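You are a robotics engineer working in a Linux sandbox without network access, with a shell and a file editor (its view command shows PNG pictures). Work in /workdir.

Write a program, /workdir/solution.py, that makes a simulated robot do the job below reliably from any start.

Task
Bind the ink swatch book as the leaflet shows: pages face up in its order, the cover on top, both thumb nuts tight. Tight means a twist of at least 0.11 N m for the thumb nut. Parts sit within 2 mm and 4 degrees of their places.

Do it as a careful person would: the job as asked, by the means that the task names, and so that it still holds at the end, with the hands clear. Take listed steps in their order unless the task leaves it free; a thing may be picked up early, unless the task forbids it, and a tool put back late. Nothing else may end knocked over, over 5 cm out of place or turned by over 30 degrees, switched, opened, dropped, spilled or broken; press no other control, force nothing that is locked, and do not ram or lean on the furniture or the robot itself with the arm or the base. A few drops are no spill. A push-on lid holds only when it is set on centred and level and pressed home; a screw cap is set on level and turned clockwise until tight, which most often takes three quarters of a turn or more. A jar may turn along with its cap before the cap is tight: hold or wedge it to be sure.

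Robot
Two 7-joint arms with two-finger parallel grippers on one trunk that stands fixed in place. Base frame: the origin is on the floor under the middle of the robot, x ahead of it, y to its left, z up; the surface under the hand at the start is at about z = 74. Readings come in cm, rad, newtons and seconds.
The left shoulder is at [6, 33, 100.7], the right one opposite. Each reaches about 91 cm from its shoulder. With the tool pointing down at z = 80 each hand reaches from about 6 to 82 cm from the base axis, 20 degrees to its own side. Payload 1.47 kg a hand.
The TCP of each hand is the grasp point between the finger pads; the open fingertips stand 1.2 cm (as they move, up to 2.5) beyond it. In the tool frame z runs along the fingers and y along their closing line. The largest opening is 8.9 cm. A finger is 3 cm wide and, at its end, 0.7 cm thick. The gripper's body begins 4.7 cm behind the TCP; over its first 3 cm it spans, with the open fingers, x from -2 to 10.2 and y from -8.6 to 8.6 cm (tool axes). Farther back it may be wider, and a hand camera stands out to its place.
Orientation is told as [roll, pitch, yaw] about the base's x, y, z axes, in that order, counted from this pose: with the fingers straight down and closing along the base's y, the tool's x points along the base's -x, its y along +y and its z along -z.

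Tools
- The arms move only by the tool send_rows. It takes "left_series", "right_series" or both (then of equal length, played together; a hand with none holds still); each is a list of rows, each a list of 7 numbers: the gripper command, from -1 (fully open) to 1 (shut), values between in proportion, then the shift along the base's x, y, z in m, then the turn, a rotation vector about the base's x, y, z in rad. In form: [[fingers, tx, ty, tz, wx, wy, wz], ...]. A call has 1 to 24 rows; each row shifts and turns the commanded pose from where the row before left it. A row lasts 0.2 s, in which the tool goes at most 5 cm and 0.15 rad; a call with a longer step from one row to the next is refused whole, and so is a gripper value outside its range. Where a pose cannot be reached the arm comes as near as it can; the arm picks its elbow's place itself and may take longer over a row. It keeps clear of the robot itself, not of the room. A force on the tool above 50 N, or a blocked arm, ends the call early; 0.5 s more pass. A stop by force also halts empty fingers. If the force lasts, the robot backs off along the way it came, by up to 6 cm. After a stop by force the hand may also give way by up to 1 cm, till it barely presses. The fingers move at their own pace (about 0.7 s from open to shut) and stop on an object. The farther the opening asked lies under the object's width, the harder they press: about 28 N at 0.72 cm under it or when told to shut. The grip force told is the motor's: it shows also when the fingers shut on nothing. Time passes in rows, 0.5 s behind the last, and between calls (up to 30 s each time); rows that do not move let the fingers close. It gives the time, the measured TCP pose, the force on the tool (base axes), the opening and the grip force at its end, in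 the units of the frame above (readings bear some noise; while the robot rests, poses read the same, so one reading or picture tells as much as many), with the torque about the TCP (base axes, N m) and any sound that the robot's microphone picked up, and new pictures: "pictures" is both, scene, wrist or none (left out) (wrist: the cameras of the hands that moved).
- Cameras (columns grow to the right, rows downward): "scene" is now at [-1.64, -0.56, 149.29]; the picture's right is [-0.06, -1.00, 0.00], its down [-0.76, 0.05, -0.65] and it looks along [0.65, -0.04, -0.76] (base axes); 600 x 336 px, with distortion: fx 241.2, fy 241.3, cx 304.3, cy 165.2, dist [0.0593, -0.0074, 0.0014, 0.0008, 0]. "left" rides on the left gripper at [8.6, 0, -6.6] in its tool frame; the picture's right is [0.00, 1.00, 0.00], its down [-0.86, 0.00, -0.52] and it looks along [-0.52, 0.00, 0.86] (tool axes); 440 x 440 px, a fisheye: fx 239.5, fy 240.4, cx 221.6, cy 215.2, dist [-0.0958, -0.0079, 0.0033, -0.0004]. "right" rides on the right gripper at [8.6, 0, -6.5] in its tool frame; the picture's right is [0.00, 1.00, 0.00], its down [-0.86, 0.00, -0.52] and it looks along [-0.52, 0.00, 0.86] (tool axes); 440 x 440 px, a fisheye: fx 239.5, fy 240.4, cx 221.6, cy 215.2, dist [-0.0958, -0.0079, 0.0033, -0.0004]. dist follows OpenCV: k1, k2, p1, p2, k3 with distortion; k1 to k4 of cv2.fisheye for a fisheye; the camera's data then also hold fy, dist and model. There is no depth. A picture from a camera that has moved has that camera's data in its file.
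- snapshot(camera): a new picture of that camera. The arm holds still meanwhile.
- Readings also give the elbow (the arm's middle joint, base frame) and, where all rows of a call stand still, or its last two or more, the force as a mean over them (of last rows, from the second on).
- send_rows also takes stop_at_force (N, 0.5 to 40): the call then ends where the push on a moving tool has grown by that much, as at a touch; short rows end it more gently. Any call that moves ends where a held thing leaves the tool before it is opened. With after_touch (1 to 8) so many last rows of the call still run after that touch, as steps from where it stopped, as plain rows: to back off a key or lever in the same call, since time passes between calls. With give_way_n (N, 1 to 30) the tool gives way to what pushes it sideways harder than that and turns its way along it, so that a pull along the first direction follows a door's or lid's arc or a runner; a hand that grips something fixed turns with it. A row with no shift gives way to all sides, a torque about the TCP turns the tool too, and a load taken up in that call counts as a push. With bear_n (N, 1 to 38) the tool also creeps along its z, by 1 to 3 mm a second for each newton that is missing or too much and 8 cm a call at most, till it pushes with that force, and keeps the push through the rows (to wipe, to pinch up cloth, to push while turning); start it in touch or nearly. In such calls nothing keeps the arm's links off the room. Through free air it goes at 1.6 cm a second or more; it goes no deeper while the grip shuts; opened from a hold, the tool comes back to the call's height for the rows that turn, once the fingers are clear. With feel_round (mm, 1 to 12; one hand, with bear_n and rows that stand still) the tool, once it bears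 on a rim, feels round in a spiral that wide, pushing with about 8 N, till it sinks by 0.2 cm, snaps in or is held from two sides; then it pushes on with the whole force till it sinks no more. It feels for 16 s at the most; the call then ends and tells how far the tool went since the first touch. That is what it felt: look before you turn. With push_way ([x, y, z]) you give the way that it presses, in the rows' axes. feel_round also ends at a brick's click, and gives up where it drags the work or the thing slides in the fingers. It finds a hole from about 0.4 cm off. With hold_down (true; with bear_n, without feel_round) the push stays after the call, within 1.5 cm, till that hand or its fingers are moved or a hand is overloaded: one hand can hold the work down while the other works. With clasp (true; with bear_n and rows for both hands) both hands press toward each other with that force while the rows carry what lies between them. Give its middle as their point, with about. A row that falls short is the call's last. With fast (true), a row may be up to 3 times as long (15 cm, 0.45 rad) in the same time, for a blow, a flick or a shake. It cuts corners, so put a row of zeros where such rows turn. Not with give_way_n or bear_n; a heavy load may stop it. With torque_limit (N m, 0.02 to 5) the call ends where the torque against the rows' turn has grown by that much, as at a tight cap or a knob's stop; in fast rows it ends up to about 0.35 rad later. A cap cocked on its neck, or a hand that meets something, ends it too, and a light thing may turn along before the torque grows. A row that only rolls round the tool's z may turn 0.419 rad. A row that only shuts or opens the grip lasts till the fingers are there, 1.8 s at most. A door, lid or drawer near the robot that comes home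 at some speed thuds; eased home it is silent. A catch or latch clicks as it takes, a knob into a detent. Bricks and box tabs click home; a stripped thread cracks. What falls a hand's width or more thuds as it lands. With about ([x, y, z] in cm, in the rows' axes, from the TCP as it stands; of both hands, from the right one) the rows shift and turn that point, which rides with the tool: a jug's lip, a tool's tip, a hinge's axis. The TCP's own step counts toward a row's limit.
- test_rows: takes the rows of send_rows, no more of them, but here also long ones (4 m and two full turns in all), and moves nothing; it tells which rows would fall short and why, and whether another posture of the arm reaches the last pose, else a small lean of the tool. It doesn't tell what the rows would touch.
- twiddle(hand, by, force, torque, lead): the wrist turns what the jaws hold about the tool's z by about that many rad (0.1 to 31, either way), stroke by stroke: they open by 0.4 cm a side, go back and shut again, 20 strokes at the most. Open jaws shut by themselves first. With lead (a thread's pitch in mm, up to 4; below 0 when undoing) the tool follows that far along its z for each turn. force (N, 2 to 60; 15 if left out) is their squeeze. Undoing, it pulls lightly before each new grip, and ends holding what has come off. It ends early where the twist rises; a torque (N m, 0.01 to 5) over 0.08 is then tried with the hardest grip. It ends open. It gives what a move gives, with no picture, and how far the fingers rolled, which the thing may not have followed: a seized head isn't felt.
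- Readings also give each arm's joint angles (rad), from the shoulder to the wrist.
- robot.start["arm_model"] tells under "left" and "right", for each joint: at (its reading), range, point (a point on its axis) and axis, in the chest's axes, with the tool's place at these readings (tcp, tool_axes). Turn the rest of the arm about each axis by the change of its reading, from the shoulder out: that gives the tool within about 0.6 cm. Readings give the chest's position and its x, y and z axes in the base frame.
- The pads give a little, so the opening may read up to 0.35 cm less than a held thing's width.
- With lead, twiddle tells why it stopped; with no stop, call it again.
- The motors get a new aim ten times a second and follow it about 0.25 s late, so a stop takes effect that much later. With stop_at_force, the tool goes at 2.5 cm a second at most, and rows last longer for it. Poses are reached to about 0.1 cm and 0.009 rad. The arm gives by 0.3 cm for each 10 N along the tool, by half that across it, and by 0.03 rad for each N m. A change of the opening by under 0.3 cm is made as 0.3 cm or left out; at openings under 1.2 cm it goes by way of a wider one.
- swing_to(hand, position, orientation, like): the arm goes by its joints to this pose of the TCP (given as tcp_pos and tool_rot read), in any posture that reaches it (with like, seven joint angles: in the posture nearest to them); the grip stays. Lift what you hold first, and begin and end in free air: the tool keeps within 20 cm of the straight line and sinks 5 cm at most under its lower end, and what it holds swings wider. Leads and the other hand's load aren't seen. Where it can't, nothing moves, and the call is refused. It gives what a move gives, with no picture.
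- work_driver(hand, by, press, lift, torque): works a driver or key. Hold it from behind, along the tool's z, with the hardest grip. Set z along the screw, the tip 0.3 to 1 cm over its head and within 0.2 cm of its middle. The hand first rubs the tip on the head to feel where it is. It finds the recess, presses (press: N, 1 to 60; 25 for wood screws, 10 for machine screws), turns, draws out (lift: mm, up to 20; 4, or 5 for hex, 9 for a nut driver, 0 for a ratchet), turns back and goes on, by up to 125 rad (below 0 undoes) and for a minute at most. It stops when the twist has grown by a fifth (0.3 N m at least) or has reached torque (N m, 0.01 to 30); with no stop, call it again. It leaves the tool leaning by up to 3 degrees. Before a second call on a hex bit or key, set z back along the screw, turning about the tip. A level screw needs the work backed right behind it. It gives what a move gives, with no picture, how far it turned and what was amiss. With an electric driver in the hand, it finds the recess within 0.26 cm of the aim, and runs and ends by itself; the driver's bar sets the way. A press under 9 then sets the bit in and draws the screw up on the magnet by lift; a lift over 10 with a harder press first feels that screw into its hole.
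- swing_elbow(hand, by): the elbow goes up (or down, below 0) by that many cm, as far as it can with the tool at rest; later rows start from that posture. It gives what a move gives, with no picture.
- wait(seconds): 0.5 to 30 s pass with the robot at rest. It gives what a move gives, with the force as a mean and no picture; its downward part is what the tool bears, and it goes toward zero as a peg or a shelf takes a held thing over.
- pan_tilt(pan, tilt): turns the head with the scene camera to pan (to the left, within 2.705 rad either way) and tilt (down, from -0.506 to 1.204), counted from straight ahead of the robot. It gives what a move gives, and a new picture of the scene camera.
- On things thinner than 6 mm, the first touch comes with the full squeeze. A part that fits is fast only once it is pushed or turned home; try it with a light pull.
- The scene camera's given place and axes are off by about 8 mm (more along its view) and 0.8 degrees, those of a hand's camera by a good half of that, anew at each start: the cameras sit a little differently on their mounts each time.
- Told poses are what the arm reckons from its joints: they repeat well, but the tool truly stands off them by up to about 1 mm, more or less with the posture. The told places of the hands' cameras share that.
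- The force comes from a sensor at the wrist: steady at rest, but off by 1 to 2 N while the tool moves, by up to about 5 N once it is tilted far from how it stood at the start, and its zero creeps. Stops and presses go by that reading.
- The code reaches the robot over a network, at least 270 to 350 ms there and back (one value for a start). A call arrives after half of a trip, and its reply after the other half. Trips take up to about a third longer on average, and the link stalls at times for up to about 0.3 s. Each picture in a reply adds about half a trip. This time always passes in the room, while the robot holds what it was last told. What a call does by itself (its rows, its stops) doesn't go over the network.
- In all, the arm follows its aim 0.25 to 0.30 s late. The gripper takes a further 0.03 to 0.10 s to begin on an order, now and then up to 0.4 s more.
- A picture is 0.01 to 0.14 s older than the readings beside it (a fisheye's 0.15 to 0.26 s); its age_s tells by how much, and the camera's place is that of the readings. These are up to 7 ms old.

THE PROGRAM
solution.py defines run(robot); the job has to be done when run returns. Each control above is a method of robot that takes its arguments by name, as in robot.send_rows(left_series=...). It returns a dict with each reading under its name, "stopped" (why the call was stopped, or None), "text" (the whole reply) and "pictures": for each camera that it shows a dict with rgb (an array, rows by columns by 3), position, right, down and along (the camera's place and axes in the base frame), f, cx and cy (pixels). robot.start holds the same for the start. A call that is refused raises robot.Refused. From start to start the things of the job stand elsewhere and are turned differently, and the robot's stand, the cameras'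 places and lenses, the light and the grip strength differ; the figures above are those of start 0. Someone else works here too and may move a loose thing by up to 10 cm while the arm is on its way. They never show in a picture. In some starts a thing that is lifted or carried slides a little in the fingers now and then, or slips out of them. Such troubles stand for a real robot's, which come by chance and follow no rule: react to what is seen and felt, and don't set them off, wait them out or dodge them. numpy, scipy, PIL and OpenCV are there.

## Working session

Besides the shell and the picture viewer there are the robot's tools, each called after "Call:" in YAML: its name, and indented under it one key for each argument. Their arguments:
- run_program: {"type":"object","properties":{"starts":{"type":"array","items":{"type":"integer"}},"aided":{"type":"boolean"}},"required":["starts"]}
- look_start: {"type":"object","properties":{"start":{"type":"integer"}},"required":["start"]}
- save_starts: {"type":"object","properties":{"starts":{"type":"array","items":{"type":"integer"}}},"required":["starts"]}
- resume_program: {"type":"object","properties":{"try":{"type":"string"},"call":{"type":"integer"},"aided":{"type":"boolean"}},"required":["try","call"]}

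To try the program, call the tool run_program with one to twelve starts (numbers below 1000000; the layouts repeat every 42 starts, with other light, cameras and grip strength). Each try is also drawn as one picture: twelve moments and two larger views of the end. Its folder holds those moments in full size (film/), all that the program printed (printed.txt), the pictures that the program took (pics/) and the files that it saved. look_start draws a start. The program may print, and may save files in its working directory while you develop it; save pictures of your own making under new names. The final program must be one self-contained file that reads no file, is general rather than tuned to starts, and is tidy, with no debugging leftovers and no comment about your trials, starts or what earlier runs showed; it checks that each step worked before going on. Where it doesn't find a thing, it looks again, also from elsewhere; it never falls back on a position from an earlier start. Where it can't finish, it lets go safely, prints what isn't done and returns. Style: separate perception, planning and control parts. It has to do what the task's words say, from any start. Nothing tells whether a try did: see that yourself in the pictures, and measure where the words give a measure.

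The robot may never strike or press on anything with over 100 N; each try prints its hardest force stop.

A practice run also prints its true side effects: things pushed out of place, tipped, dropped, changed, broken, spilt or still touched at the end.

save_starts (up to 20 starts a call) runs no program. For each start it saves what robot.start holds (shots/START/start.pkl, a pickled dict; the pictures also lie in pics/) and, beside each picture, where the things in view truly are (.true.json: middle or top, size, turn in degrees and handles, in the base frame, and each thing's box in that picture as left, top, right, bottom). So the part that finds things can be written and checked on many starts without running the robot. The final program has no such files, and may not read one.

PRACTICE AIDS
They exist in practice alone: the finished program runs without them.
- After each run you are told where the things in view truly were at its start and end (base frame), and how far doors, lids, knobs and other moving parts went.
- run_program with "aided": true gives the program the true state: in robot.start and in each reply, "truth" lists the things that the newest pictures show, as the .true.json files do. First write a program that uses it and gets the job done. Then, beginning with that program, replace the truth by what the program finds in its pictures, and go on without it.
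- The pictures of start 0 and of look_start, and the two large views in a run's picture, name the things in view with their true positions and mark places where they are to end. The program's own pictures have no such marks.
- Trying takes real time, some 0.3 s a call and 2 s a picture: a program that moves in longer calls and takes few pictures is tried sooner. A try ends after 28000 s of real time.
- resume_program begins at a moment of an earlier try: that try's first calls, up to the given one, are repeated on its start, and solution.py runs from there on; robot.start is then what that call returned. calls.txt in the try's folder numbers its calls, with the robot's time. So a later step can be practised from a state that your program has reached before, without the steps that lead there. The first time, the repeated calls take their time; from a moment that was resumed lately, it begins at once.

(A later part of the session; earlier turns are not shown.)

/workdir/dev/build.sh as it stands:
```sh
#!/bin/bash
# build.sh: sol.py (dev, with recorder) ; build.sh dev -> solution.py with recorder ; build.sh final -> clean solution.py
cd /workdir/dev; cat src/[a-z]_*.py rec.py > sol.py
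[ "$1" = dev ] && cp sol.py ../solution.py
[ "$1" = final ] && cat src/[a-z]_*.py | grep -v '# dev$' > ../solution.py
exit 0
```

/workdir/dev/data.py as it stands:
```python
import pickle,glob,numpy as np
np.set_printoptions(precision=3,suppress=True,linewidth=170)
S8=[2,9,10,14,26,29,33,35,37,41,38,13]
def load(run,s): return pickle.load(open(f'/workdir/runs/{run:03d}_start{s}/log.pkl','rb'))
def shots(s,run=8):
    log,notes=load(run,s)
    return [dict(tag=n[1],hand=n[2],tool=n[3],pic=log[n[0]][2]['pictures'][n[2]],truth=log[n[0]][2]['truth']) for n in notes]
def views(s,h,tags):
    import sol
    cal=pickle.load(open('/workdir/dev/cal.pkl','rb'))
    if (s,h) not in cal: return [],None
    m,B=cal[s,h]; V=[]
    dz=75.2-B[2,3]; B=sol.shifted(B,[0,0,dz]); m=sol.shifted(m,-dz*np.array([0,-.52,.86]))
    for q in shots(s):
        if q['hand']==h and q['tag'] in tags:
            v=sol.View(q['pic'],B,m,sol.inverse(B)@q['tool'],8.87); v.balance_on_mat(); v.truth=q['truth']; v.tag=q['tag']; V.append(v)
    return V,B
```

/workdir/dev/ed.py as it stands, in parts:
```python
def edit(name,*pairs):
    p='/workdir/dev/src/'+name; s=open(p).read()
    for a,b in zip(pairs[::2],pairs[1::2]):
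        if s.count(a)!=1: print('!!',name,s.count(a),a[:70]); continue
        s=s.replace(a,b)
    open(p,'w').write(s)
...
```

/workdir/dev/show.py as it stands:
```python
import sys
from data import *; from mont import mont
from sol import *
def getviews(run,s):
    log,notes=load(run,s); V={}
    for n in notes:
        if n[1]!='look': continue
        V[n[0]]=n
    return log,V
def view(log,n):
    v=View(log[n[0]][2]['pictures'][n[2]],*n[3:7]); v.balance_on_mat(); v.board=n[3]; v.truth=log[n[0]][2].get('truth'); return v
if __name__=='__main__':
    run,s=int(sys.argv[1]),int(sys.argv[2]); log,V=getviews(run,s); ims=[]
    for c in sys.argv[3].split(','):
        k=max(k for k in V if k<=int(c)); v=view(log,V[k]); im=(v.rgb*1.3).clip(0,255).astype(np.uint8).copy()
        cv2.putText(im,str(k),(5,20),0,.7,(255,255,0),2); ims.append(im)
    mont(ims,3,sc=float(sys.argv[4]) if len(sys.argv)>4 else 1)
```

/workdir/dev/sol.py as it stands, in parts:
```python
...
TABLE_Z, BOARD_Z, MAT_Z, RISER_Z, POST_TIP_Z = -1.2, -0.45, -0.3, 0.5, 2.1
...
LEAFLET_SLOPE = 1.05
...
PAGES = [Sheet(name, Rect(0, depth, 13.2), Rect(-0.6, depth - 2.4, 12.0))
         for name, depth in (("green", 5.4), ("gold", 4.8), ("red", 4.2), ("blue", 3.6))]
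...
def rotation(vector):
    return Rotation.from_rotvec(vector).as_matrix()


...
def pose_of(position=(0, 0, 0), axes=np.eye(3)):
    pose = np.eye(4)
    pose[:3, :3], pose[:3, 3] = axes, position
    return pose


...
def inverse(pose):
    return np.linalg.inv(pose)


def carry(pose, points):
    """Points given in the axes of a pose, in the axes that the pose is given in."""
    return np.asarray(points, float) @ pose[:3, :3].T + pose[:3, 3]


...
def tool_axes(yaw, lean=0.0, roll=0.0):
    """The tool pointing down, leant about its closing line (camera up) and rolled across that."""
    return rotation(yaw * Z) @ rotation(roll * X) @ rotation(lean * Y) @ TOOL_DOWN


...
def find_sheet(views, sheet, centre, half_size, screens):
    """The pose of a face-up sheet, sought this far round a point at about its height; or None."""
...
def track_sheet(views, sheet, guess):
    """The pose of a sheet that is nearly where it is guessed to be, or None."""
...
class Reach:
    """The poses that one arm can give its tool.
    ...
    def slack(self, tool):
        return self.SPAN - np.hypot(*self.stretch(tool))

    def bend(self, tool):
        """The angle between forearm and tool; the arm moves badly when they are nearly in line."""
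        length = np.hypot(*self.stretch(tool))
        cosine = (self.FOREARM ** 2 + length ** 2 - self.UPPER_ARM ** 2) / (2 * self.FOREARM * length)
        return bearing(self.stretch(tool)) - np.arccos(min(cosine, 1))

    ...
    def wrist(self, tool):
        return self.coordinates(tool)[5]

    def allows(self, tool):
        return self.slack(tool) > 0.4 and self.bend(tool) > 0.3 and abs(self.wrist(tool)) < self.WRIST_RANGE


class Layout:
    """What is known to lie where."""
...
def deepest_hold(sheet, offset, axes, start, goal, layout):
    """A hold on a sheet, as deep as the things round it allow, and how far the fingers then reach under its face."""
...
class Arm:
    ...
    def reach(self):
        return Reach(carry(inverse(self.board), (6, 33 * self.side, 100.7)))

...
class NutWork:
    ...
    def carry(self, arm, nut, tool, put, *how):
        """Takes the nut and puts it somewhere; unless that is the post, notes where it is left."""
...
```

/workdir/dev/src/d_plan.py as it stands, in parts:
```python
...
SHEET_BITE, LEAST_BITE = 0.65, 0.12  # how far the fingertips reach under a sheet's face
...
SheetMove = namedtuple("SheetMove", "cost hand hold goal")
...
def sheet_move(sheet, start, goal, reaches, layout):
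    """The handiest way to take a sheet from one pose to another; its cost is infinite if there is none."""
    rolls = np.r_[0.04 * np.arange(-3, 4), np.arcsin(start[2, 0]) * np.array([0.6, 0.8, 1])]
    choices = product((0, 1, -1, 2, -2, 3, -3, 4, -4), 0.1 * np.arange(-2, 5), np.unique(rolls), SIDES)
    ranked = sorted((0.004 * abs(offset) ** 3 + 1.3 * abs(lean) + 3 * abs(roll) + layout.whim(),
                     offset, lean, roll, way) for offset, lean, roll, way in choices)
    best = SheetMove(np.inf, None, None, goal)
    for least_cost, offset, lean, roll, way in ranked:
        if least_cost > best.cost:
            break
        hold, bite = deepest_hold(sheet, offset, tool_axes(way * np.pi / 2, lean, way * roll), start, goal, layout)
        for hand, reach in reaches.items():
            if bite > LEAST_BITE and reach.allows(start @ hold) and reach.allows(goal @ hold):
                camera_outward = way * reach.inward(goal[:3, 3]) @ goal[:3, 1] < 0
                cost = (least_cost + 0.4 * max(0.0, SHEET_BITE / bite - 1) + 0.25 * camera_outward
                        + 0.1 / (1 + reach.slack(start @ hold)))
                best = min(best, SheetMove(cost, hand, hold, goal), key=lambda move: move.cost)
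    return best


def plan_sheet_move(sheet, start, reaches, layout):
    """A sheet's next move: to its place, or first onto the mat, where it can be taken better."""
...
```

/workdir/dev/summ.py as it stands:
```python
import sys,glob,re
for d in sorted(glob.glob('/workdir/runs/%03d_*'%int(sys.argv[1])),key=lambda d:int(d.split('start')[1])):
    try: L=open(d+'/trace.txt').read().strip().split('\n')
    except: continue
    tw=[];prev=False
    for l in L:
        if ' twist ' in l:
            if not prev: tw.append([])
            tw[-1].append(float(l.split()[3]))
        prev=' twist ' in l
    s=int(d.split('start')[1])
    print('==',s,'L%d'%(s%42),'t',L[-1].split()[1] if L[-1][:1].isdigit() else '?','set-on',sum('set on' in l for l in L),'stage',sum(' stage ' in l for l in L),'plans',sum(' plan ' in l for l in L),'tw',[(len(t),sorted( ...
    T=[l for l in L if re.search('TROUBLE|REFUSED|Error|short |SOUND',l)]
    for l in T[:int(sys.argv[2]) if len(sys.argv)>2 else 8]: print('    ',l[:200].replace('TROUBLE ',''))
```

View /workdir/v.png

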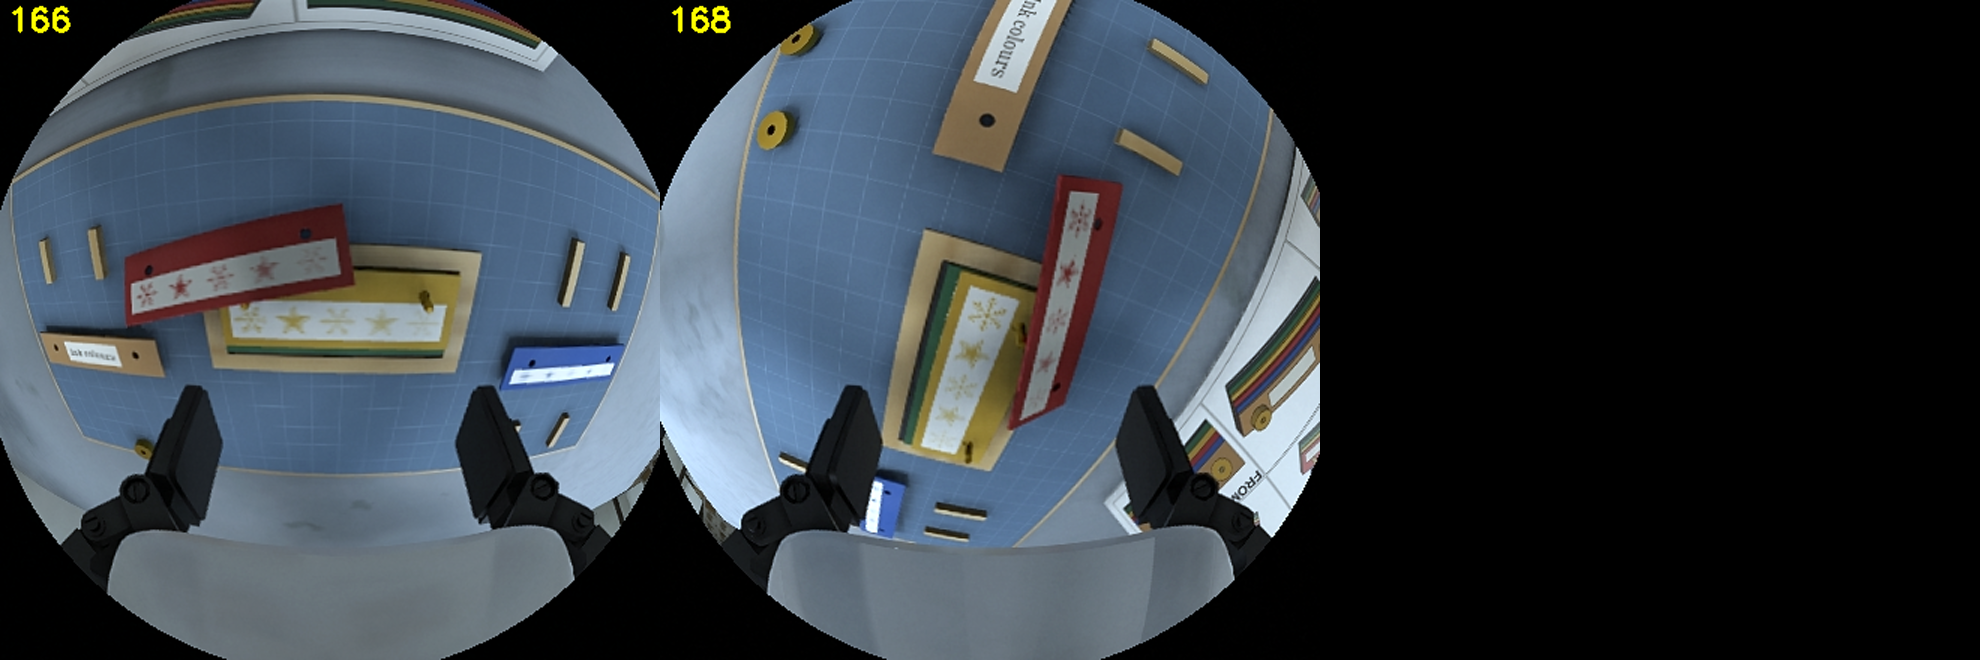

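```bash
cd /workdir/dev; cat tdrop.py; cat > t11.py <<'E'
from show import *
log,V=getviews(20,129)
v1,v2=view(log,V[166]),view(log,V[168])
red=PAGES[2]
pose=find_sheet([v1],red,(3,6,1.0),(13,13),[])
pose=track_sheet([v1,v2],red,pose); print(pose)
B=V[166][3]
reaches={h:Reach(carry(inverse(B),(6,33*s,100.7))) for h,s in (('left',1),('right',-1))}
L=Layout(); L.bound=PAGES[:2]; L.leaflet=pose_of((17, 0, TABLE_Z), rotation(-LEAFLET_SLOPE * Y))
print([t for t in log[168][2]['truth'] if 'red' in str(t) or 'leaf' in str(t)])
goal=pose_of((-9,5,MAT_Z+.23))@pose_of(axes=rotation(-np.arcsin(pose[2,0])*Y))
for off in (0,2,3,4,5):
  for lean in (-0.4,-0.2,0,0.2,0.4):
    for way in (1,-1):
      for k in (0.8,1,1.2):
        roll=np.arcsin(pose[2,0])*k
        hold,bite=deepest_hold(red,off,tool_axes(way*np.pi/2,lean,way*roll),pose,goal,L)
        r=reaches['left']; T=pose@hold
        if bite>-0.1: print(off,lean,way,k,round(bite,2),round(r.slack(T),1),round(r.bend(T),2),round(r.wrist(T),2),round(reaches['right'].slack(T),1), r.allows(goal@hold))
E
python3 t11.py
```

```text
from sol import *
import pickle,time,sys
ALL=PAGES+[COVER]; HOME=dict(green=(3.65,-18),gold=(-11.55,-18),red=(4.25,18),blue=(-3.47,-18),cover=(-3.15,18))
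LAY=[(61.5,.5)]*5+[(61.5,-4.5),(61.5,5.5),(61.5,-9.5),(61.5,10.5),(66.5,-9.5),(66.5,-4.5),(66.5,.5),(66.5,5.5),(66.5,10.5),(71.5,-9.5)]
rng=np.random.default_rng(0); C=[]
for n,(k,f,P) in list(enumerate(pickle.load(open('drops.pkl','rb'))))[::int(sys.argv[1])]:
    bx,by=LAY[n%len(LAY)]
    F=np.array([bx+1.95,by,75.2]); R={h:Reach(np.array([6,33*s,100.7])-F) for h,s in (('left',1),('right',-1))}
    L=Layout(); L.bound=ALL[:k]; sh=ALL[k]
    for s in ALL: L.risers[s]=pose_of((*HOME[s.name],.5))
    for s in ALL[k+1:]: L.sheets[s]=settled_sheet(P[s.name])
    p=settled_sheet(P[sh.name]); t=time.time()
    try:
        c,h,hold,g=plan_sheet_move(sh,p,R,L)
        msg='%.2f %s tip %s rel %s world roll %.2f %s'%(c,h[0],carry(hold,[0,0,tip_depth(span(sh,hold))]),hold[:2,2],(p@hold)[2,1],'RELAY' if g[2,3]<0 else '')
    except Trouble: c=9; msg='NONE'
    C.append(c)
    if c>1.8: print(n,bx,by,sh.name,p[:3,3],'slope',p[2,:2],'yaw %.2f'%yaw_of(p),msg,'%.1fs'%(time.time()-t))
print(np.histogram(C,[0,.6,1,1.4,1.8,2.5,3.5,8,10]))
[[ 0.802 -0.193  0.565  3.287]
 [ 0.158  0.981  0.11   6.081]
 [-0.576  0.001  0.817  1.095]
 [ 0.     0.     0.     1.   ]]
[{'name': 'red swatch page', 'centre': [71.7, 1.6, 76.2], 'size': [13.2, 4.2, 0.2], 'yaw': -79.0, 'tilt': 35, 'foot_top_z': [74.9, 77.5]}, {'name': 'swatch book leaflet', 'centre': [94.1, 5.0, 87.3], 'size': [42.0, 19.3, 26.5], 'yaw': -88.0, 'tilt': 0, 'foot_top_z': [74.0, 100.5]}]
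2 -0.4 1 0.8 -0.05 -9.4 1.95 -0.97 -3.7 True
2 -0.4 -1 0.8 0.06 2.6 1.19 2.2 -10.2 True
2 -0.4 -1 1 0.07 5.1 0.97 2.18 -7.3 True
2 -0.2 -1 0.8 0.06 0.0 1.45 2.19 -8.2 True
2 0.2 1 0.8 0.06 0.0 1.45 -0.95 -8.2 True
2 0.4 1 0.8 0.06 2.6 1.19 -0.94 -10.2 True
2 0.4 1 1 0.07 5.1 0.97 -0.96 -7.3 True
2 0.4 -1 0.8 -0.05 -9.4 1.95 2.17 -3.7 True
3 -0.4 1 0.8 0.06 -8.7 1.95 -0.99 -3.9 True
3 -0.4 -1 0.8 0.06 3.1 1.17 2.19 -10.6 True
3 -0.4 -1 1 0.12 5.6 0.96 2.17 -7.7 True
3 -0.2 1 0.8 0.06 -5.4 1.83 -0.98 -5.2 True
3 -0.2 -1 0.8 0.06 0.5 1.41 2.18 -8.6 True
3 -0.2 -1 1 -0.02 3.2 1.15 2.17 -5.5 True
3 0 1 0.8 0.06 -2.3 1.71 -0.97 -6.8 True
3 0 -1 0.8 0.06 -2.3 1.71 2.17 -6.8 True
3 0.2 1 0.8 0.06 0.5 1.41 -0.96 -8.6 True
3 0.2 1 1 -0.02 3.2 1.15 -0.97 -5.5 True
3 0.2 -1 0.8 0.06 -5.4 1.83 2.16 -5.2 True
3 0.4 1 0.8 0.06 3.1 1.17 -0.95 -10.6 True
3 0.4 1 1 0.12 5.6 0.96 -0.98 -7.7 True
3 0.4 -1 0.8 0.06 -8.7 1.95 2.16 -3.9 True
4 -0.4 1 0.8 0.06 -8.1 1.94 -1.0 -4.1 True
4 -0.4 1 1 0.12 -5.4 1.85 -0.97 -1.2 True
4 -0.4 -1 0.8 0.06 3.5 1.16 2.18 -11.1 True
4 -0.4 -1 1 0.12 6.1 0.95 2.15 -8.1 True
4 -0.2 1 0.8 0.06 -4.8 1.83 -0.99 -5.5 True
4 -0.2 1 1 0.12 -2.1 1.72 -0.98 -2.4 True
4 -0.2 -1 0.8 0.06 1.0 1.38 2.17 -9.0 True
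4 -0.2 -1 1 0.12 3.7 1.13 2.16 -5.9 True
4 0 1 0.8 0.06 -1.7 1.71 -0.98 -7.1 True
4 0 1 1 -0.02 1.0 1.38 -0.98 -4.0 True
4 0 -1 0.8 0.06 -1.7 1.71 2.16 -7.1 True
4 0 -1 1 -0.02 1.0 1.38 2.16 -4.0 True
4 0.2 1 0.8 0.06 1.0 1.38 -0.97 -9.0 True
4 0.2 1 1 0.12 3.7 1.13 -0.98 -5.9 True
4 0.2 -1 0.8 0.06 -4.8 1.83 2.15 -5.5 True
4 0.2 -1 1 0.12 -2.1 1.72 2.16 -2.4 True
4 0.4 1 0.8 0.06 3.5 1.16 -0.97 -11.1 True
4 0.4 1 1 0.12 6.1 0.95 -0.99 -8.1 True
4 0.4 -1 0.8 0.06 -8.1 1.94 2.14 -4.1 True
4 0.4 -1 1 0.12 -5.4 1.85 2.17 -1.2 True
5 -0.4 1 0.8 0.06 -7.4 1.94 -1.01 -4.3 True
5 -0.4 1 1 0.12 -4.8 1.85 -0.98 -1.4 True
5 -0.4 -1 0.8 0.06 3.9 1.15 2.16 -11.5 True
5 -0.4 -1 1 0.12 6.5 0.94 2.14 -8.6 True
5 -0.2 1 0.8 0.06 -4.2 1.83 -1.0 -5.7 True
5 -0.2 1 1 0.12 -1.5 1.72 -0.99 -2.7 True
5 -0.2 -1 0.8 0.06 1.5 1.36 2.16 -9.4 True
5 -0.2 -1 1 0.12 4.2 1.12 2.15 -6.3 True
5 0 1 0.8 0.06 -1.2 1.71 -0.99 -7.4 True
5 0 1 1 0.12 1.6 1.35 -0.99 -4.3 True
5 0 -1 0.8 0.06 -1.2 1.71 2.15 -7.4 True
5 0 -1 1 0.12 1.6 1.35 2.15 -4.3 True
5 0.2 1 0.8 0.06 1.5 1.36 -0.99 -9.4 True
5 0.2 1 1 0.12 4.2 1.12 -1.0 -6.3 True
5 0.2 -1 0.8 0.06 -4.2 1.83 2.14 -5.7 True
5 0.2 -1 1 0.12 -1.5 1.72 2.15 -2.7 True
5 0.4 1 0.8 0.06 3.9 1.15 -0.98 -11.5 True
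5 0.4 1 1 0.12 6.5 0.94 -1.0 -8.6 True
5 0.4 -1 0.8 0.06 -7.4 1.94 2.13 -4.3 True
5 0.4 -1 1 0.12 -4.8 1.85 2.16 -1.4 True
```

```bash
cd /workdir/dev; python3 - <<'E'
from ed import *
edit('src/d_plan.py','''            if bite > LEAST_BITE and reach.allows(start @ hold) and reach.allows(goal @ hold):''','''            if bite > LEAST_BITE / (1 + layout.mishaps) and reach.allows(start @ hold) and reach.allows(goal @ hold):''')
E
cat ed.py; grep -n "LEAST_BITE" src/*.py; ./build.sh dev
```

```text
def edit(name,*pairs):
    p='/workdir/dev/src/'+name; s=open(p).read()
    for a,b in zip(pairs[::2],pairs[1::2]):
        if s.count(a)!=1: print('!!',name,s.count(a),a[:70]); continue
        s=s.replace(a,b)
    open(p,'w').write(s)
def block(name,start,end,new):
    p='/workdir/dev/src/'+name; s=open(p).read()
    assert s.count(start)==1,(start,s.count(start))
    i=s.index(start); j=s.index(end,i+1) if end else len(s)
    open(p,'w').write(s[:i]+new+s[j:])
src/d_plan.py:8:SHEET_BITE, LEAST_BITE = 0.65, 0.12  # how far the fingertips reach under a sheet's face
src/d_plan.py:215:            if bite > LEAST_BITE and reach.allows(start @ hold) and reach.allows(goal @ hold):
Traceback (most recent call last):
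  File "<stdin>", line 2, in <module>
  File "/workdir/dev/ed.py", line 2, in edit
    p='/workdir/dev/src/'+name; s=open(p).read()
                                  ~~~~^^^
FileNotFoundError: [Errno 2] No such file or directory: '/workdir/dev/src/src/d_plan.py'
```

```bash
cd /workdir/dev; python3 - <<'E'
from ed import *
edit('d_plan.py','''            if bite > LEAST_BITE and reach''','''            if bite > least_bite and reach''',
'''    best = SheetMove(np.inf, None, None, goal)
''','''    best, least_bite = SheetMove(np.inf, None, None, goal), LEAST_BITE / (1 + layout.mishaps)
''')
E
./build.sh dev; cat >> t11.py <<'E'
L.mishaps=1
print(plan_sheet_move(red,pose,reaches,L))
L.mishaps=2
print(plan_sheet_move(red,pose,reaches,L))
E
python3 t11.py | tail -16
```

```text
5 0.4 -1 0.8 0.06 -7.4 1.94 2.13 -4.3 True
5 0.4 -1 1 0.12 -4.8 1.85 2.16 -1.4 True
SheetMove(cost=4.190091343711178, hand='left', hold=array([[-0.058, -0.817,  0.573, -0.76 ],
       [-0.995,  0.   , -0.1  ,  4.132],
       [ 0.082, -0.576, -0.813,  1.078],
       [ 0.   ,  0.   ,  0.   ,  1.   ]]), goal=array([[  0.817,   0.   ,   0.576, -10.   ],
       [  0.   ,   1.   ,   0.   ,   4.   ],
       [ -0.576,   0.   ,   0.817,  -0.07 ],
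       [  0.   ,   0.   ,   0.   ,   1.   ]]))
SheetMove(cost=4.179497390480192, hand='left', hold=array([[-0.058, -0.817,  0.573, -0.76 ],
       [-0.995,  0.   , -0.1  ,  4.132],
       [ 0.082, -0.576, -0.813,  1.078],
       [ 0.   ,  0.   ,  0.   ,  1.   ]]), goal=array([[  0.817,   0.   ,   0.576, -10.   ],
       [  0.   ,   1.   ,   0.   ,   4.   ],
       [ -0.576,   0.   ,   0.817,  -0.07 ],
       [  0.   ,   0.   ,   0.   ,   1.   ]]))
```

Call:
run_program:
  starts: [167,161,139,140,141,142,143,144,145,146,147,148]
  aided: true

```text
start 167: the program ran to its end; ended at 1140 s after 531 calls; force stops 0; side effects: none; picture: runs/021_start167/film.png
truly, at the start (base frame, cm): green swatch page middle [77.1, -27.5, 75.8], turned -90.0 degrees; gold swatch page middle [61.9, -27.5, 75.8], turned -90.0 degrees; red swatch page middle [77.7, 8.5, 75.8], turned -90.0 degrees; blue swatch page middle [70.0, -27.5, 75.8], turned -90.0 degrees; swatch book cover middle [70.3, 8.5, 75.8], turned -90.0 degrees; thumb nut middle [67.8, -4.3, 75.4], turned -78.0 degrees; thumb nut middle [59.6, -1.2, 75.4], turned -13.0 degrees; binding board middle [71.5, -9.5, 74.8], turned -90.0 degrees; binding plate middle [73.5, -9.5, 76.1], turned -90.0 degrees
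truly, at the end (base frame, cm): green swatch page middle [73.6, -9.5, 75.3], turned -90.0 degrees; gold swatch page middle [73.9, -9.6, 75.5], turned -90.0 degrees; red swatch page middle [74.2, -9.5, 75.8], turned -91.0 degrees; blue swatch page middle [74.5, -9.6, 76.0], turned -90.0 degrees; swatch book cover middle [74.8, -9.6, 76.2], turned -90.0 degrees; thumb nut middle [75.0, -14.2, 76.9], turned -82.0 degrees; thumb nut middle [75.1, -5.0, 76.9], turned -90.0 degrees; binding board middle [71.5, -9.5, 74.8], turned -90.0 degrees; binding plate middle [73.5, -9.5, 76.1], turned -91.0 degrees

start 161: the program ran to its end; ended at 744 s after 377 calls; force stops 0; side effects: none; picture: runs/021_start161/film.png
truly, at the start (base frame, cm): green swatch page middle [67.1, -17.5, 75.8], turned -90.0 degrees; gold swatch page middle [51.9, -17.5, 75.8], turned -90.0 degrees; red swatch page middle [67.7, 18.5, 75.8], turned -90.0 degrees; blue swatch page middle [60.0, -17.5, 75.8], turned -90.0 degrees; swatch book cover middle [60.3, 18.5, 75.8], turned -90.0 degrees; thumb nut middle [46.6, -0.3, 74.8], turned 73.0 degrees; thumb nut middle [55.3, 5.7, 75.4], turned 91.0 degrees; binding board middle [61.5, 0.5, 74.8], turned -90.0 degrees; binding plate middle [63.5, 0.5, 76.1], turned -90.0 degrees
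truly, at the end (base frame, cm): green swatch page middle [63.6, 0.6, 75.3], turned -90.0 degrees; gold swatch page middle [64.0, 0.5, 75.5], turned -90.0 degrees; red swatch page middle [64.2, 0.5, 75.8], turned -90.0 degrees; blue swatch page middle [64.5, 0.6, 76.0], turned -90.0 degrees; swatch book cover middle [64.8, 0.6, 76.2], turned -90.0 degrees; thumb nut middle [65.1, -4.0, 76.9], turned -2.0 degrees; thumb nut middle [65.1, 5.2, 76.9], turned 37.0 degrees

start 139: the program ran to its end; ended at 790 s after 402 calls; force stops 0; side effects: none; picture: runs/021_start139/film.png
truly, at the start (base frame, cm): green swatch page middle [72.1, -27.5, 75.8], turned -90.0 degrees; gold swatch page middle [56.9, -27.5, 75.8], turned -90.0 degrees; red swatch page middle [72.7, 8.5, 75.8], turned -90.0 degrees; blue swatch page middle [65.0, -27.5, 75.8], turned -90.0 degrees; swatch book cover middle [65.3, 8.5, 75.8], turned -90.0 degrees; thumb nut middle [59.6, 5.3, 75.4], turned -142.0 degrees; thumb nut middle [61.3, 19.1, 74.5], turned -22.0 degrees
truly, at the end (base frame, cm): green swatch page middle [68.6, -9.4, 75.3], turned -91.0 degrees; gold swatch page middle [68.9, -9.4, 75.5], turned -91.0 degrees; red swatch page middle [69.2, -9.4, 75.8], turned -90.0 degrees; blue swatch page middle [69.5, -9.4, 76.0], turned -90.0 degrees; swatch book cover middle [69.8, -9.4, 76.2], turned -90.0 degrees; thumb nut middle [70.0, -14.0, 76.9], turned 130.0 degrees; thumb nut middle [70.1, -4.8, 76.9], turned 50.0 degrees; binding board middle [66.5, -9.5, 74.8], turned -90.0 degrees; binding plate middle [68.5, -9.4, 76.1], turned -90.0 degrees

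start 140: the program ran to its end; ended at 823 s after 396 calls; force stops 0; side effects: none; picture: runs/021_start140/film.png
truly, at the start (base frame, cm): green swatch page middle [67.1, -17.5, 75.8], turned -90.0 degrees; gold swatch page middle [51.9, -17.5, 75.8], turned -90.0 degrees; red swatch page middle [67.7, 18.5, 75.8], turned -90.0 degrees; blue swatch page middle [60.0, -17.5, 75.8], turned -90.0 degrees; swatch book cover middle [60.3, 18.5, 75.8], turned -90.0 degrees; thumb nut middle [50.9, 7.3, 75.4], turned -22.0 degrees; thumb nut middle [76.5, 23.6, 75.0], turned 92.0 degrees; binding board middle [61.5, 0.5, 74.8], turned -90.0 degrees; binding plate middle [63.4, 0.5, 76.1], turned -90.0 degrees
truly, at the end (base frame, cm): green swatch page middle [63.6, 0.5, 75.3], turned -90.0 degrees; gold swatch page middle [63.9, 0.5, 75.5], turned -90.0 degrees; red swatch page middle [64.2, 0.6, 75.8], turned -90.0 degrees; blue swatch page middle [64.4, 0.5, 76.0], turned -90.0 degrees; swatch book cover middle [64.8, 0.5, 76.2], turned -90.0 degrees; thumb nut middle [65.0, -4.1, 76.9], turned -82.0 degrees; thumb nut middle [65.0, 5.1, 76.9], turned 140.0 degrees

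start 141: the program ran to its end; ended at 739 s after 387 calls; force stops 0; side effects: none; picture: runs/021_start141/film.png
truly, at the start (base frame, cm): green swatch page middle [67.1, -12.5, 75.8], turned -90.0 degrees; gold swatch page middle [51.9, -12.5, 75.8], turned -90.0 degrees; red swatch page middle [67.7, 23.5, 75.8], turned -90.0 degrees; blue swatch page middle [60.0, -12.5, 75.8], turned -90.0 degrees; swatch book cover middle [60.3, 23.5, 75.8], turned -90.0 degrees; thumb nut middle [50.1, 29.5, 75.4], turned 100.0 degrees; thumb nut middle [53.0, 4.5, 75.4], turned -23.0 degrees; binding board middle [61.5, 5.5, 74.8], turned -90.0 degrees; binding plate middle [63.4, 5.5, 76.1], turned -90.0 degrees
truly, at the end (base frame, cm): green swatch page middle [63.6, 5.6, 75.3], turned -91.0 degrees; gold swatch page middle [63.9, 5.5, 75.5], turned -90.0 degrees; red swatch page middle [64.1, 5.5, 75.8], turned -90.0 degrees; blue swatch page middle [64.5, 5.5, 76.0], turned -90.0 degrees; swatch book cover middle [64.7, 5.5, 76.2], turned -90.0 degrees; thumb nut middle [65.0, 10.1, 76.9], turned 33.0 degrees; thumb nut middle [65.0, 0.9, 76.9], turned -85.0 degrees; binding board middle [61.5, 5.5, 74.8], turned -90.0 degrees; binding plate middle [63.4, 5.6, 76.1], turned -91.0 degrees

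start 142: the program ran to its end; ended at 809 s after 412 calls; force stops 0; side effects: none; picture: runs/021_start142/film.png
truly, at the start (base frame, cm): green swatch page middle [67.1, -22.5, 75.8], turned -90.0 degrees; gold swatch page middle [51.9, -22.5, 75.8], turned -90.0 degrees; red swatch page middle [67.7, 13.5, 75.8], turned -90.0 degrees; blue swatch page middle [60.0, -22.5, 75.8], turned -90.0 degrees; swatch book cover middle [60.3, 13.5, 75.8], turned -90.0 degrees; thumb nut middle [50.0, -12.6, 75.4], turned -88.0 degrees; thumb nut middle [72.2, 23.7, 74.5], turned 170.0 degrees
truly, at the end (base frame, cm): green swatch page middle [63.6, -4.5, 75.3], turned -90.0 degrees; gold swatch page middle [63.8, -4.5, 75.5], turned -90.0 degrees; red swatch page middle [64.2, -4.5, 75.8], turned -91.0 degrees; blue swatch page middle [64.5, -4.5, 76.0], turned -91.0 degrees; swatch book cover middle [64.8, -4.5, 76.2], turned -91.0 degrees; thumb nut middle [65.0, -9.2, 76.9], turned -145.0 degrees; thumb nut middle [65.1, 0.0, 76.9], turned 100.0 degrees; binding board middle [61.5, -4.5, 74.8], turned -90.0 degrees; binding plate middle [63.5, -4.5, 76.1], turned -91.0 degrees

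start 143: the program ran to its end; ended at 1232 s after 620 calls; force stops 0; side effects: none; picture: runs/021_start143/film.png
truly, at the start (base frame, cm): green swatch page middle [72.1, -17.5, 75.8], turned -90.0 degrees; gold swatch page middle [56.9, -17.5, 75.8], turned -90.0 degrees; red swatch page middle [72.7, 18.5, 75.8], turned -90.0 degrees; blue swatch page middle [65.0, -17.5, 75.8], turned -90.0 degrees; swatch book cover middle [65.3, 18.5, 75.8], turned -90.0 degrees; thumb nut middle [56.1, 19.3, 75.4], turned -91.0 degrees; thumb nut middle [57.2, -4.6, 75.4], turned 89.0 degrees; binding board middle [66.5, 0.5, 74.8], turned -90.0 degrees; binding plate middle [68.4, 0.5, 76.1], turned -90.0 degrees
truly, at the end (base frame, cm): green swatch page middle [73.7, -8.0, 75.6], turned 123.0 degrees; gold swatch page middle [73.5, -8.2, 75.8], turned 123.0 degrees; red swatch page middle [73.3, -8.4, 76.0], turned 123.0 degrees; blue swatch page middle [73.0, -8.6, 76.3], turned 123.0 degrees; swatch book cover middle [72.8, -8.8, 76.5], turned 123.0 degrees; thumb nut middle [75.1, -12.7, 77.0], turned 58.0 degrees; thumb nut middle [70.0, -5.0, 77.3], turned -129.0 degrees
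Stopped, as a nut is not where it was seen. Not done: the right nut is not tight.

start 144: the program ran to its end; ended at 757 s after 388 calls; force stops 0; side effects: none; picture: runs/021_start144/film.png
truly, at the start (base frame, cm): green swatch page middle [67.1, -22.5, 75.8], turned -90.0 degrees; gold swatch page middle [51.9, -22.5, 75.8], turned -90.0 degrees; red swatch page middle [67.7, 13.5, 75.8], turned -90.0 degrees; blue swatch page middle [60.0, -22.5, 75.8], turned -90.0 degrees; swatch book cover middle [60.3, 13.5, 75.8], turned -90.0 degrees; thumb nut middle [57.9, -2.8, 75.4], turned -43.0 degrees; thumb nut middle [47.9, 15.0, 75.4], turned -99.0 degrees; binding board middle [61.5, -4.5, 74.8], turned -90.0 degrees; binding plate middle [63.5, -4.5, 76.1], turned -90.0 degrees
truly, at the end (base frame, cm): green swatch page middle [63.6, -4.5, 75.3], turned -91.0 degrees; gold swatch page middle [63.9, -4.5, 75.5], turned -91.0 degrees; red swatch page middle [64.2, -4.6, 75.8], turned -91.0 degrees; blue swatch page middle [64.5, -4.6, 76.0], turned -91.0 degrees; swatch book cover middle [64.8, -4.6, 76.3], turned -91.0 degrees; thumb nut middle [65.0, -9.1, 76.9], turned -101.0 degrees; thumb nut middle [65.0, 0.1, 76.9], turned -156.0 degrees; binding board middle [61.5, -4.5, 74.8], turned -90.0 degrees; binding plate middle [63.5, -4.5, 76.1], turned -91.0 degrees

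start 145: the program ran to its end; ended at 890 s after 441 calls; force stops 0; side effects: none; picture: runs/021_start145/film.png
truly, at the start (base frame, cm): green swatch page middle [67.1, -17.5, 75.8], turned -90.0 degrees; gold swatch page middle [51.9, -17.5, 75.8], turned -90.0 degrees; red swatch page middle [67.7, 18.5, 75.8], turned -90.0 degrees; blue swatch page middle [60.0, -17.5, 75.8], turned -90.0 degrees; swatch book cover middle [60.3, 18.5, 75.8], turned -90.0 degrees; thumb nut middle [55.7, 6.0, 75.4], turned -60.0 degrees; thumb nut middle [45.9, 7.7, 74.5], turned -98.0 degrees
truly, at the end (base frame, cm): green swatch page middle [63.6, 0.5, 75.3], turned -90.0 degrees; gold swatch page middle [63.9, 0.5, 75.5], turned -90.0 degrees; red swatch page middle [64.2, 0.5, 75.8], turned -90.0 degrees; blue swatch page middle [64.4, 0.5, 76.0], turned -90.0 degrees; swatch book cover middle [64.7, 0.4, 76.2], turned -91.0 degrees; thumb nut middle [65.0, -4.1, 76.9], turned -122.0 degrees; thumb nut middle [65.0, 5.1, 76.9], turned -152.0 degrees

start 146: the program ran to its end; ended at 735 s after 395 calls; force stops 0; side effects: none; picture: runs/021_start146/film.png
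truly, at the start (base frame, cm): green swatch page middle [67.1, -17.5, 75.8], turned -90.0 degrees; gold swatch page middle [51.9, -17.5, 75.8], turned -90.0 degrees; red swatch page middle [67.7, 18.5, 75.8], turned -90.0 degrees; blue swatch page middle [60.0, -17.5, 75.8], turned -90.0 degrees; swatch book cover middle [60.3, 18.5, 75.8], turned -90.0 degrees; thumb nut middle [50.1, -0.5, 75.4], turned 7.0 degrees; thumb nut middle [51.6, 10.5, 75.4], turned -30.0 degrees; binding board middle [61.5, 0.5, 74.8], turned -90.0 degrees; binding plate middle [63.5, 0.5, 76.1], turned -90.0 degrees
truly, at the end (base frame, cm): green swatch page middle [63.6, 0.5, 75.3], turned -91.0 degrees; gold swatch page middle [63.9, 0.6, 75.5], turned -90.0 degrees; red swatch page middle [64.2, 0.5, 75.8], turned -90.0 degrees; blue swatch page middle [64.4, 0.5, 76.0], turned -90.0 degrees; swatch book cover middle [64.7, 0.5, 76.2], turned -90.0 degrees; thumb nut middle [64.9, -4.1, 76.9], turned -54.0 degrees; thumb nut middle [65.0, 5.1, 76.9], turned -80.0 degrees

start 147: the program ran to its end; ended at 780 s after 401 calls; force stops 0; side effects: none; picture: runs/021_start147/film.png
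truly, at the start (base frame, cm): green swatch page middle [67.1, -7.5, 75.8], turned -90.0 degrees; gold swatch page middle [51.9, -7.5, 75.8], turned -90.0 degrees; red swatch page middle [67.7, 28.5, 75.8], turned -90.0 degrees; blue swatch page middle [60.0, -7.5, 75.8], turned -90.0 degrees; swatch book cover middle [60.3, 28.5, 75.8], turned -90.0 degrees; thumb nut middle [54.6, 30.8, 75.4], turned 124.0 degrees; thumb nut middle [54.0, 11.5, 75.4], turned 85.0 degrees
truly, at the end (base frame, cm): green swatch page middle [63.6, 10.5, 75.3], turned -91.0 degrees; gold swatch page middle [63.8, 10.5, 75.5], turned -91.0 degrees; red swatch page middle [64.1, 10.6, 75.8], turned -91.0 degrees; blue swatch page middle [64.5, 10.5, 76.0], turned -90.0 degrees; swatch book cover middle [64.8, 10.6, 76.3], turned -90.0 degrees; thumb nut middle [65.0, 15.1, 76.9], turned 58.0 degrees; thumb nut middle [64.9, 5.9, 76.9], turned 36.0 degrees; binding board middle [61.5, 10.5, 74.8], turned -90.0 degrees; binding plate middle [63.4, 10.5, 76.1], turned -91.0 degrees

start 148: the program ran to its end; ended at 752 s after 399 calls; force stops 0; side effects: none; picture: runs/021_start148/film.png
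truly, at the start (base frame, cm): green swatch page middle [67.1, -17.5, 75.8], turned -90.0 degrees; gold swatch page middle [51.9, -17.5, 75.8], turned -90.0 degrees; red swatch page middle [67.7, 18.5, 75.8], turned -90.0 degrees; blue swatch page middle [60.0, -17.5, 75.8], turned -90.0 degrees; swatch book cover middle [60.3, 18.5, 75.8], turned -90.0 degrees; thumb nut middle [74.0, 24.8, 75.4], turned -23.0 degrees; thumb nut middle [56.4, -3.8, 75.4], turned -87.0 degrees; binding board middle [61.5, 0.5, 74.8], turned -90.0 degrees; binding plate middle [63.4, 0.5, 76.1], turned -90.0 degrees
truly, at the end (base frame, cm): green swatch page middle [63.6, 0.5, 75.3], turned -91.0 degrees; gold swatch page middle [63.9, 0.5, 75.5], turned -91.0 degrees; red swatch page middle [64.2, 0.5, 75.8], turned -90.0 degrees; blue swatch page middle [64.4, 0.6, 76.0], turned -91.0 degrees; swatch book cover middle [64.8, 0.5, 76.3], turned -91.0 degrees; thumb nut middle [65.0, 5.1, 76.9], turned -86.0 degrees; thumb nut middle [65.0, -4.1, 76.9], turned -131.0 degrees
```

```bash
cd /workdir/dev; python3 summ.py 21 12; sed -n '/CHECKPOINT/,$p' ../runs/021_start143/trace.txt | cut -c1-200 | head -120
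```

```text
== 139 L13 t 785 set-on 2 stage 0 plans 5 tw [(27, [0.18, 0.2]), (25, [0.18, 0.18])] 
== 140 L14 t 817 set-on 2 stage 1 plans 5 tw [(6, [0.21, 0.22]), (6, [0.21, 0.22])] 
     222 443 a part has slipped from the fingers
== 141 L15 t 732 set-on 2 stage 0 plans 5 tw [(24, [0.21, 0.21]), (21, [0.2, 0.24])] 
== 142 L16 t 803 set-on 3 stage 1 plans 5 tw [(4, [0.21, 0.23]), (28, [0.2, 0.21])] 
== 143 L17 t 1225 set-on 2 stage 0 plans 5 tw [(8, [0.22, 0.25]), (9, [0.21, 0.21]), (4, [0.24, 0.28]), (8, [0.22, 0.23])] Stopped, as a nut is not where it was seen. Not done: the right nut is not tight.
     415 809 the nut is not on its post
     432 851 a nut is not where it was seen
     460 910 a nut is not where it was seen
     466 923 a nut is not where it was seen
     481 951 a nut is not where it was seen
     496 980 a nut is not where it was seen
     523 1036 a nut is not where it was seen
     539 1071 a nut is not where it was seen
     554 1100 a nut is not where it was seen
     581 1155 a nut is not where it was seen
     587 1167 a nut is not where it was seen
     602 1196 a nut is not where it was seen
== 144 L18 t 751 set-on 2 stage 0 plans 5 tw [(6, [0.21, 0.22]), (28, [0.21, 0.24])] 
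== 145 L19 t 883 set-on 3 stage 1 plans 6 tw [(28, [0.2, 0.2]), (15, [0.21, 0.22])] 
     76 172 a part has slipped from the fingers
== 146 L20 t 729 set-on 2 stage 0 plans 5 tw [(28, [0.2, 0.23]), (21, [0.19, 0.21])] 
== 147 L21 t 774 set-on 2 stage 0 plans 5 tw [(28, [0.18, 0.18]), (26, [0.17, 0.18])] 
== 148 L22 t 746 set-on 2 stage 0 plans 5 tw [(28, [0.2, 0.2]), (24, [0.18, 0.18])] 
== 161 L35 t 738 set-on 2 stage 1 plans 5 tw [(8, [0.21, 0.23]), (7, [0.21, 0.28])] 
== 167 L41 t 1134 set-on 2 stage 0 plans 5 tw [(19, [0.2, 0.22]), (26, [0.18, 0.22])] 
181 349 CHECKPOINT
187 366 nut [-12.314  18.843   0.508] [-0.004 -0.016  1.   ]
192 379 track_nut [-0.01  -0.105  0.   ] 0.087 0.951419
194 384 take left 2.05 2.04 21.9 [ 0.6  0.  -0.3]
198 389 track_nut [-0.058 -0.072  0.   ] 0.352 0.9958297
200 395 stopped left  the force on the tool changed b  along as the tool got [1.54  4.702 4.429] [ 0.5 -0.5 -0.1]
200 395 set on [ 0.001  0.034 -0.   ] [1.5   4.667 2.328] [ 0.5 -0.5 -0.1]
201 397 stopped left the force on the tool changed by  along as the tool got [1.64  4.611 4.438] [ 0.3 -0.1 -0.2]
201 397 caught True [ 0.1  -0.09  0.01] [ 0.3 -0.1 -0.2]
208 415 track_nut [ 0.     0.    -0.004] 0.086 0.9797185
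211 420 take left 2.05 2.04 13.6 [ 0.4 -0.3  0.1]
217 434 take left 2.05 2.04 13.7 [ 0.3 -0.2 -0.4]
223 447 take left 2.05 2.08 13.3 [ 0.5 -0.4  0. ]
229 461 take left 2.05 2.08 13.9 [ 0.6 -0.4 -0.1]
235 475 take left 2.05 2.08 13.8 [ 0.2 -0.6  0. ]
241 487 take left 2.05 2.08 12.7 [ 0.5 -0.4 -0.3]
247 500 take left 2.05 2.08 14.0 [ 1.4 -0.1  0.2]
253 513 take left 2.05 2.08 13.6 [ 0.2 -0.5 -0.1]
254 516 stopped left the torque grew by the amount as s now the measured one [1.549 4.632 4.149] [ 0.3  0.8 -0.2]
260 526 take left 2.05 2.08 27.8 [ 0.4 -0.6  0.1]
261 527 stopped left the torque grew by the amount as s now the measured one [1.549 4.582 4.199] [-0.4  0.1  0.4]
262 528 twist 0.17 27.3
263 529 twist 0.14 27.7
264 530 twist 0.11 28.2
265 532 twist 0.05 27.9
266 533 twist 0.13 28.1
267 534 twist 0.19 27.1
268 535 twist 0.22 28.0
269 536 twist 0.25 28.2
273 541 track_nut [0.    0.    0.052] 0.297 0.98199606
281 562 nut [-11.236  -5.094   0.511] [0.024 0.017 1.   ]
285 569 track_nut [ 0.058 -0.065  0.   ] 0.054 0.9247244
287 575 take right 2.05 2.08 24.4 [ 0.   0.4 -0.2]
291 580 track_nut [-0.032 -0.013  0.   ] 0.106 0.9893023
293 584 stopped right  the force on the tool changed b  along as the tool got [ 1.646 -4.624  4.765] [-0.3  0.2 -0.4]
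293 584 set on [ 0.062 -0.005  0.   ] [ 1.641 -4.588  2.681] [-0.3  0.2 -0.4]
294 587 stopped right  the force on the tool changed b  along as the tool got [ 1.866 -4.634  4.864] [-1.6  0.1  0.7]
294 587 caught True [ 0.22 -0.01  0.1 ] [-1.6  0.1  0.7]
301 607 track_nut [0.    0.    0.088] 0.089 0.9795807
304 613 take right 2.05 2.08 16.5 [-0.1  0.3  0.2]
310 627 take right 2.05 2.08 16.4 [-0.1  0.7  0.1]
316 640 take right 2.05 2.08 16.4 [ 0.1  0.5 -0.1]
322 654 take right 2.05 2.08 14.3 [0.7 0.7 0.4]
328 667 take right 2.05 2.04 13.5 [0.6 0.5 0.1]
334 680 take right 2.05 2.08 13.7 [0.3 0.1 0.3]
340 694 take right 2.05 2.08 13.8 [-0.1  0.1  0.9]
346 708 take right 2.05 2.08 14.0 [0.  0.2 0.2]
347 712 stopped right : the torque grew by the amount  s now the measured one [ 1.555 -4.603  4.085] [-0.5 -0.1  0.2]
353 723 take right 2.05 2.04 28.4 [ 0.2  0.4 -0.1]
354 724 stopped right  the torque grew by the amount a s now the measured one [ 1.545 -4.613  4.175] [ 0.3 -0.1  0.1]
355 725 twist 0.14 27.7
356 726 twist 0.17 27.8
357 728 twist 0.19 28.0
358 729 twist 0.21 27.2
359 730 twist 0.19 28.1
360 731 twist 0.14 28.3
361 732 twist 0.07 27.7
362 733 twist 0.05 27.9
363 734 twist 0.21 27.8
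367 739 track_nut [0.    0.    0.622] 0.073 0.9738357
369 743 track_nut [0.    0.    0.548] 0.275 0.9789378
372 748 take right 2.05 2.04 13.8 [0.  0.2 0.1]
373 750 stopped right  the torque grew by the amount a s now the measured one [ 1.555 -4.623  4.025] [0.1 0.1 0. ]
379 758 take right 2.05 2.08 27.7 [0.  0.8 0.2]
380 760 stopped right  the torque grew by the amount a s now the measured one [ 1.635 -4.594  4.105] [ 0.4 -0.2  0. ]
381 762 twist 0.14 28.2
382 763 twist 0.08 27.9
383 764 twist 0.24 28.6
384 765 twist 0.28 27.8
388 770 track_nut [0.    0.    0.919] 0.222 0.8896108
390 773 track_nut [0.    0.    0.923] 0.268 0.94504106
393 778 take right 2.05 2.08 16.3 [0.2 0.5 0.5]
394 780 stopped right  the torque grew by the amount a s now the measured one [ 1.625 -4.724  4.175] [ 0.  -0.3  0. ]
400 788 take right 2.05 2.08 28.3 [ 0.3 -0.3 -0.4]
401 790 stopped right  the torque grew by the amount a s now the measured one [ 1.615 -4.654  4.175] [ 0.5 -0.3  0. ]
402 792 twist 0.01 28.4
403 793 twist 0.04 28.3
404 794 twist 0.22 27.2
405 795 twist 0.17 28.0
406 796 twist 0.18 28.3
407 798 twist 0.11 27.5
408 799 twist 0.09 27.4
409 800 twist 0.23 27.9
413 805 track_nut [0.    0.    1.448] 0.193 0.86681795
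415 809 track_nut [0.    0.    0.617] 0.927 0.53335625
415 809 TROUBLE the nut is not on its post
432 851 TROUBLE a nut is not where it was seen
443 873 survey left {} []
453 893 survey right {} [([  6.65, -13.15,   0.  ]), ([ 1.334, -6.304,  0.   ]), ([ 2.622, -4.772,  0.   ]), ([  8.132, -14.607,   0.   ])]
460 910 TROUBLE a nut is not where it was seen
466 923 TROUBLE a nut is not where it was seen
481 951 TROUBLE a nut is not where it was seen
496 980 TROUBLE a nut is not where it was seen
506 998 survey left {} []
516 1018 survey right {} [([  6.65, -13.15,   0.  ]), ([ 1.382, -6.357,  0.   ]), ([  8.128, -14.578,   0.   ])]
523 1036 TROUBLE a nut is not where it was seen
539 1071 TROUBLE a nut is not where it was seen
554 1100 TROUBLE a nut is not where it was seen
564 1118 survey left {} []
574 1137 survey right {} [([  6.65, -13.15,   0.  ]), ([ 1.354, -6.328,  0.   ]), ([ 2.61 , -4.755,  0.   ]), ([  8.163, -14.608,   0.   ])]
581 1155 TROUBLE a nut is not where it was seen
587 1167 TROUBLE a nut is not where it was seen
602 1196 TROUBLE a nut is not where it was seen
617 1225 TROUBLE a nut is not where it was seen
```

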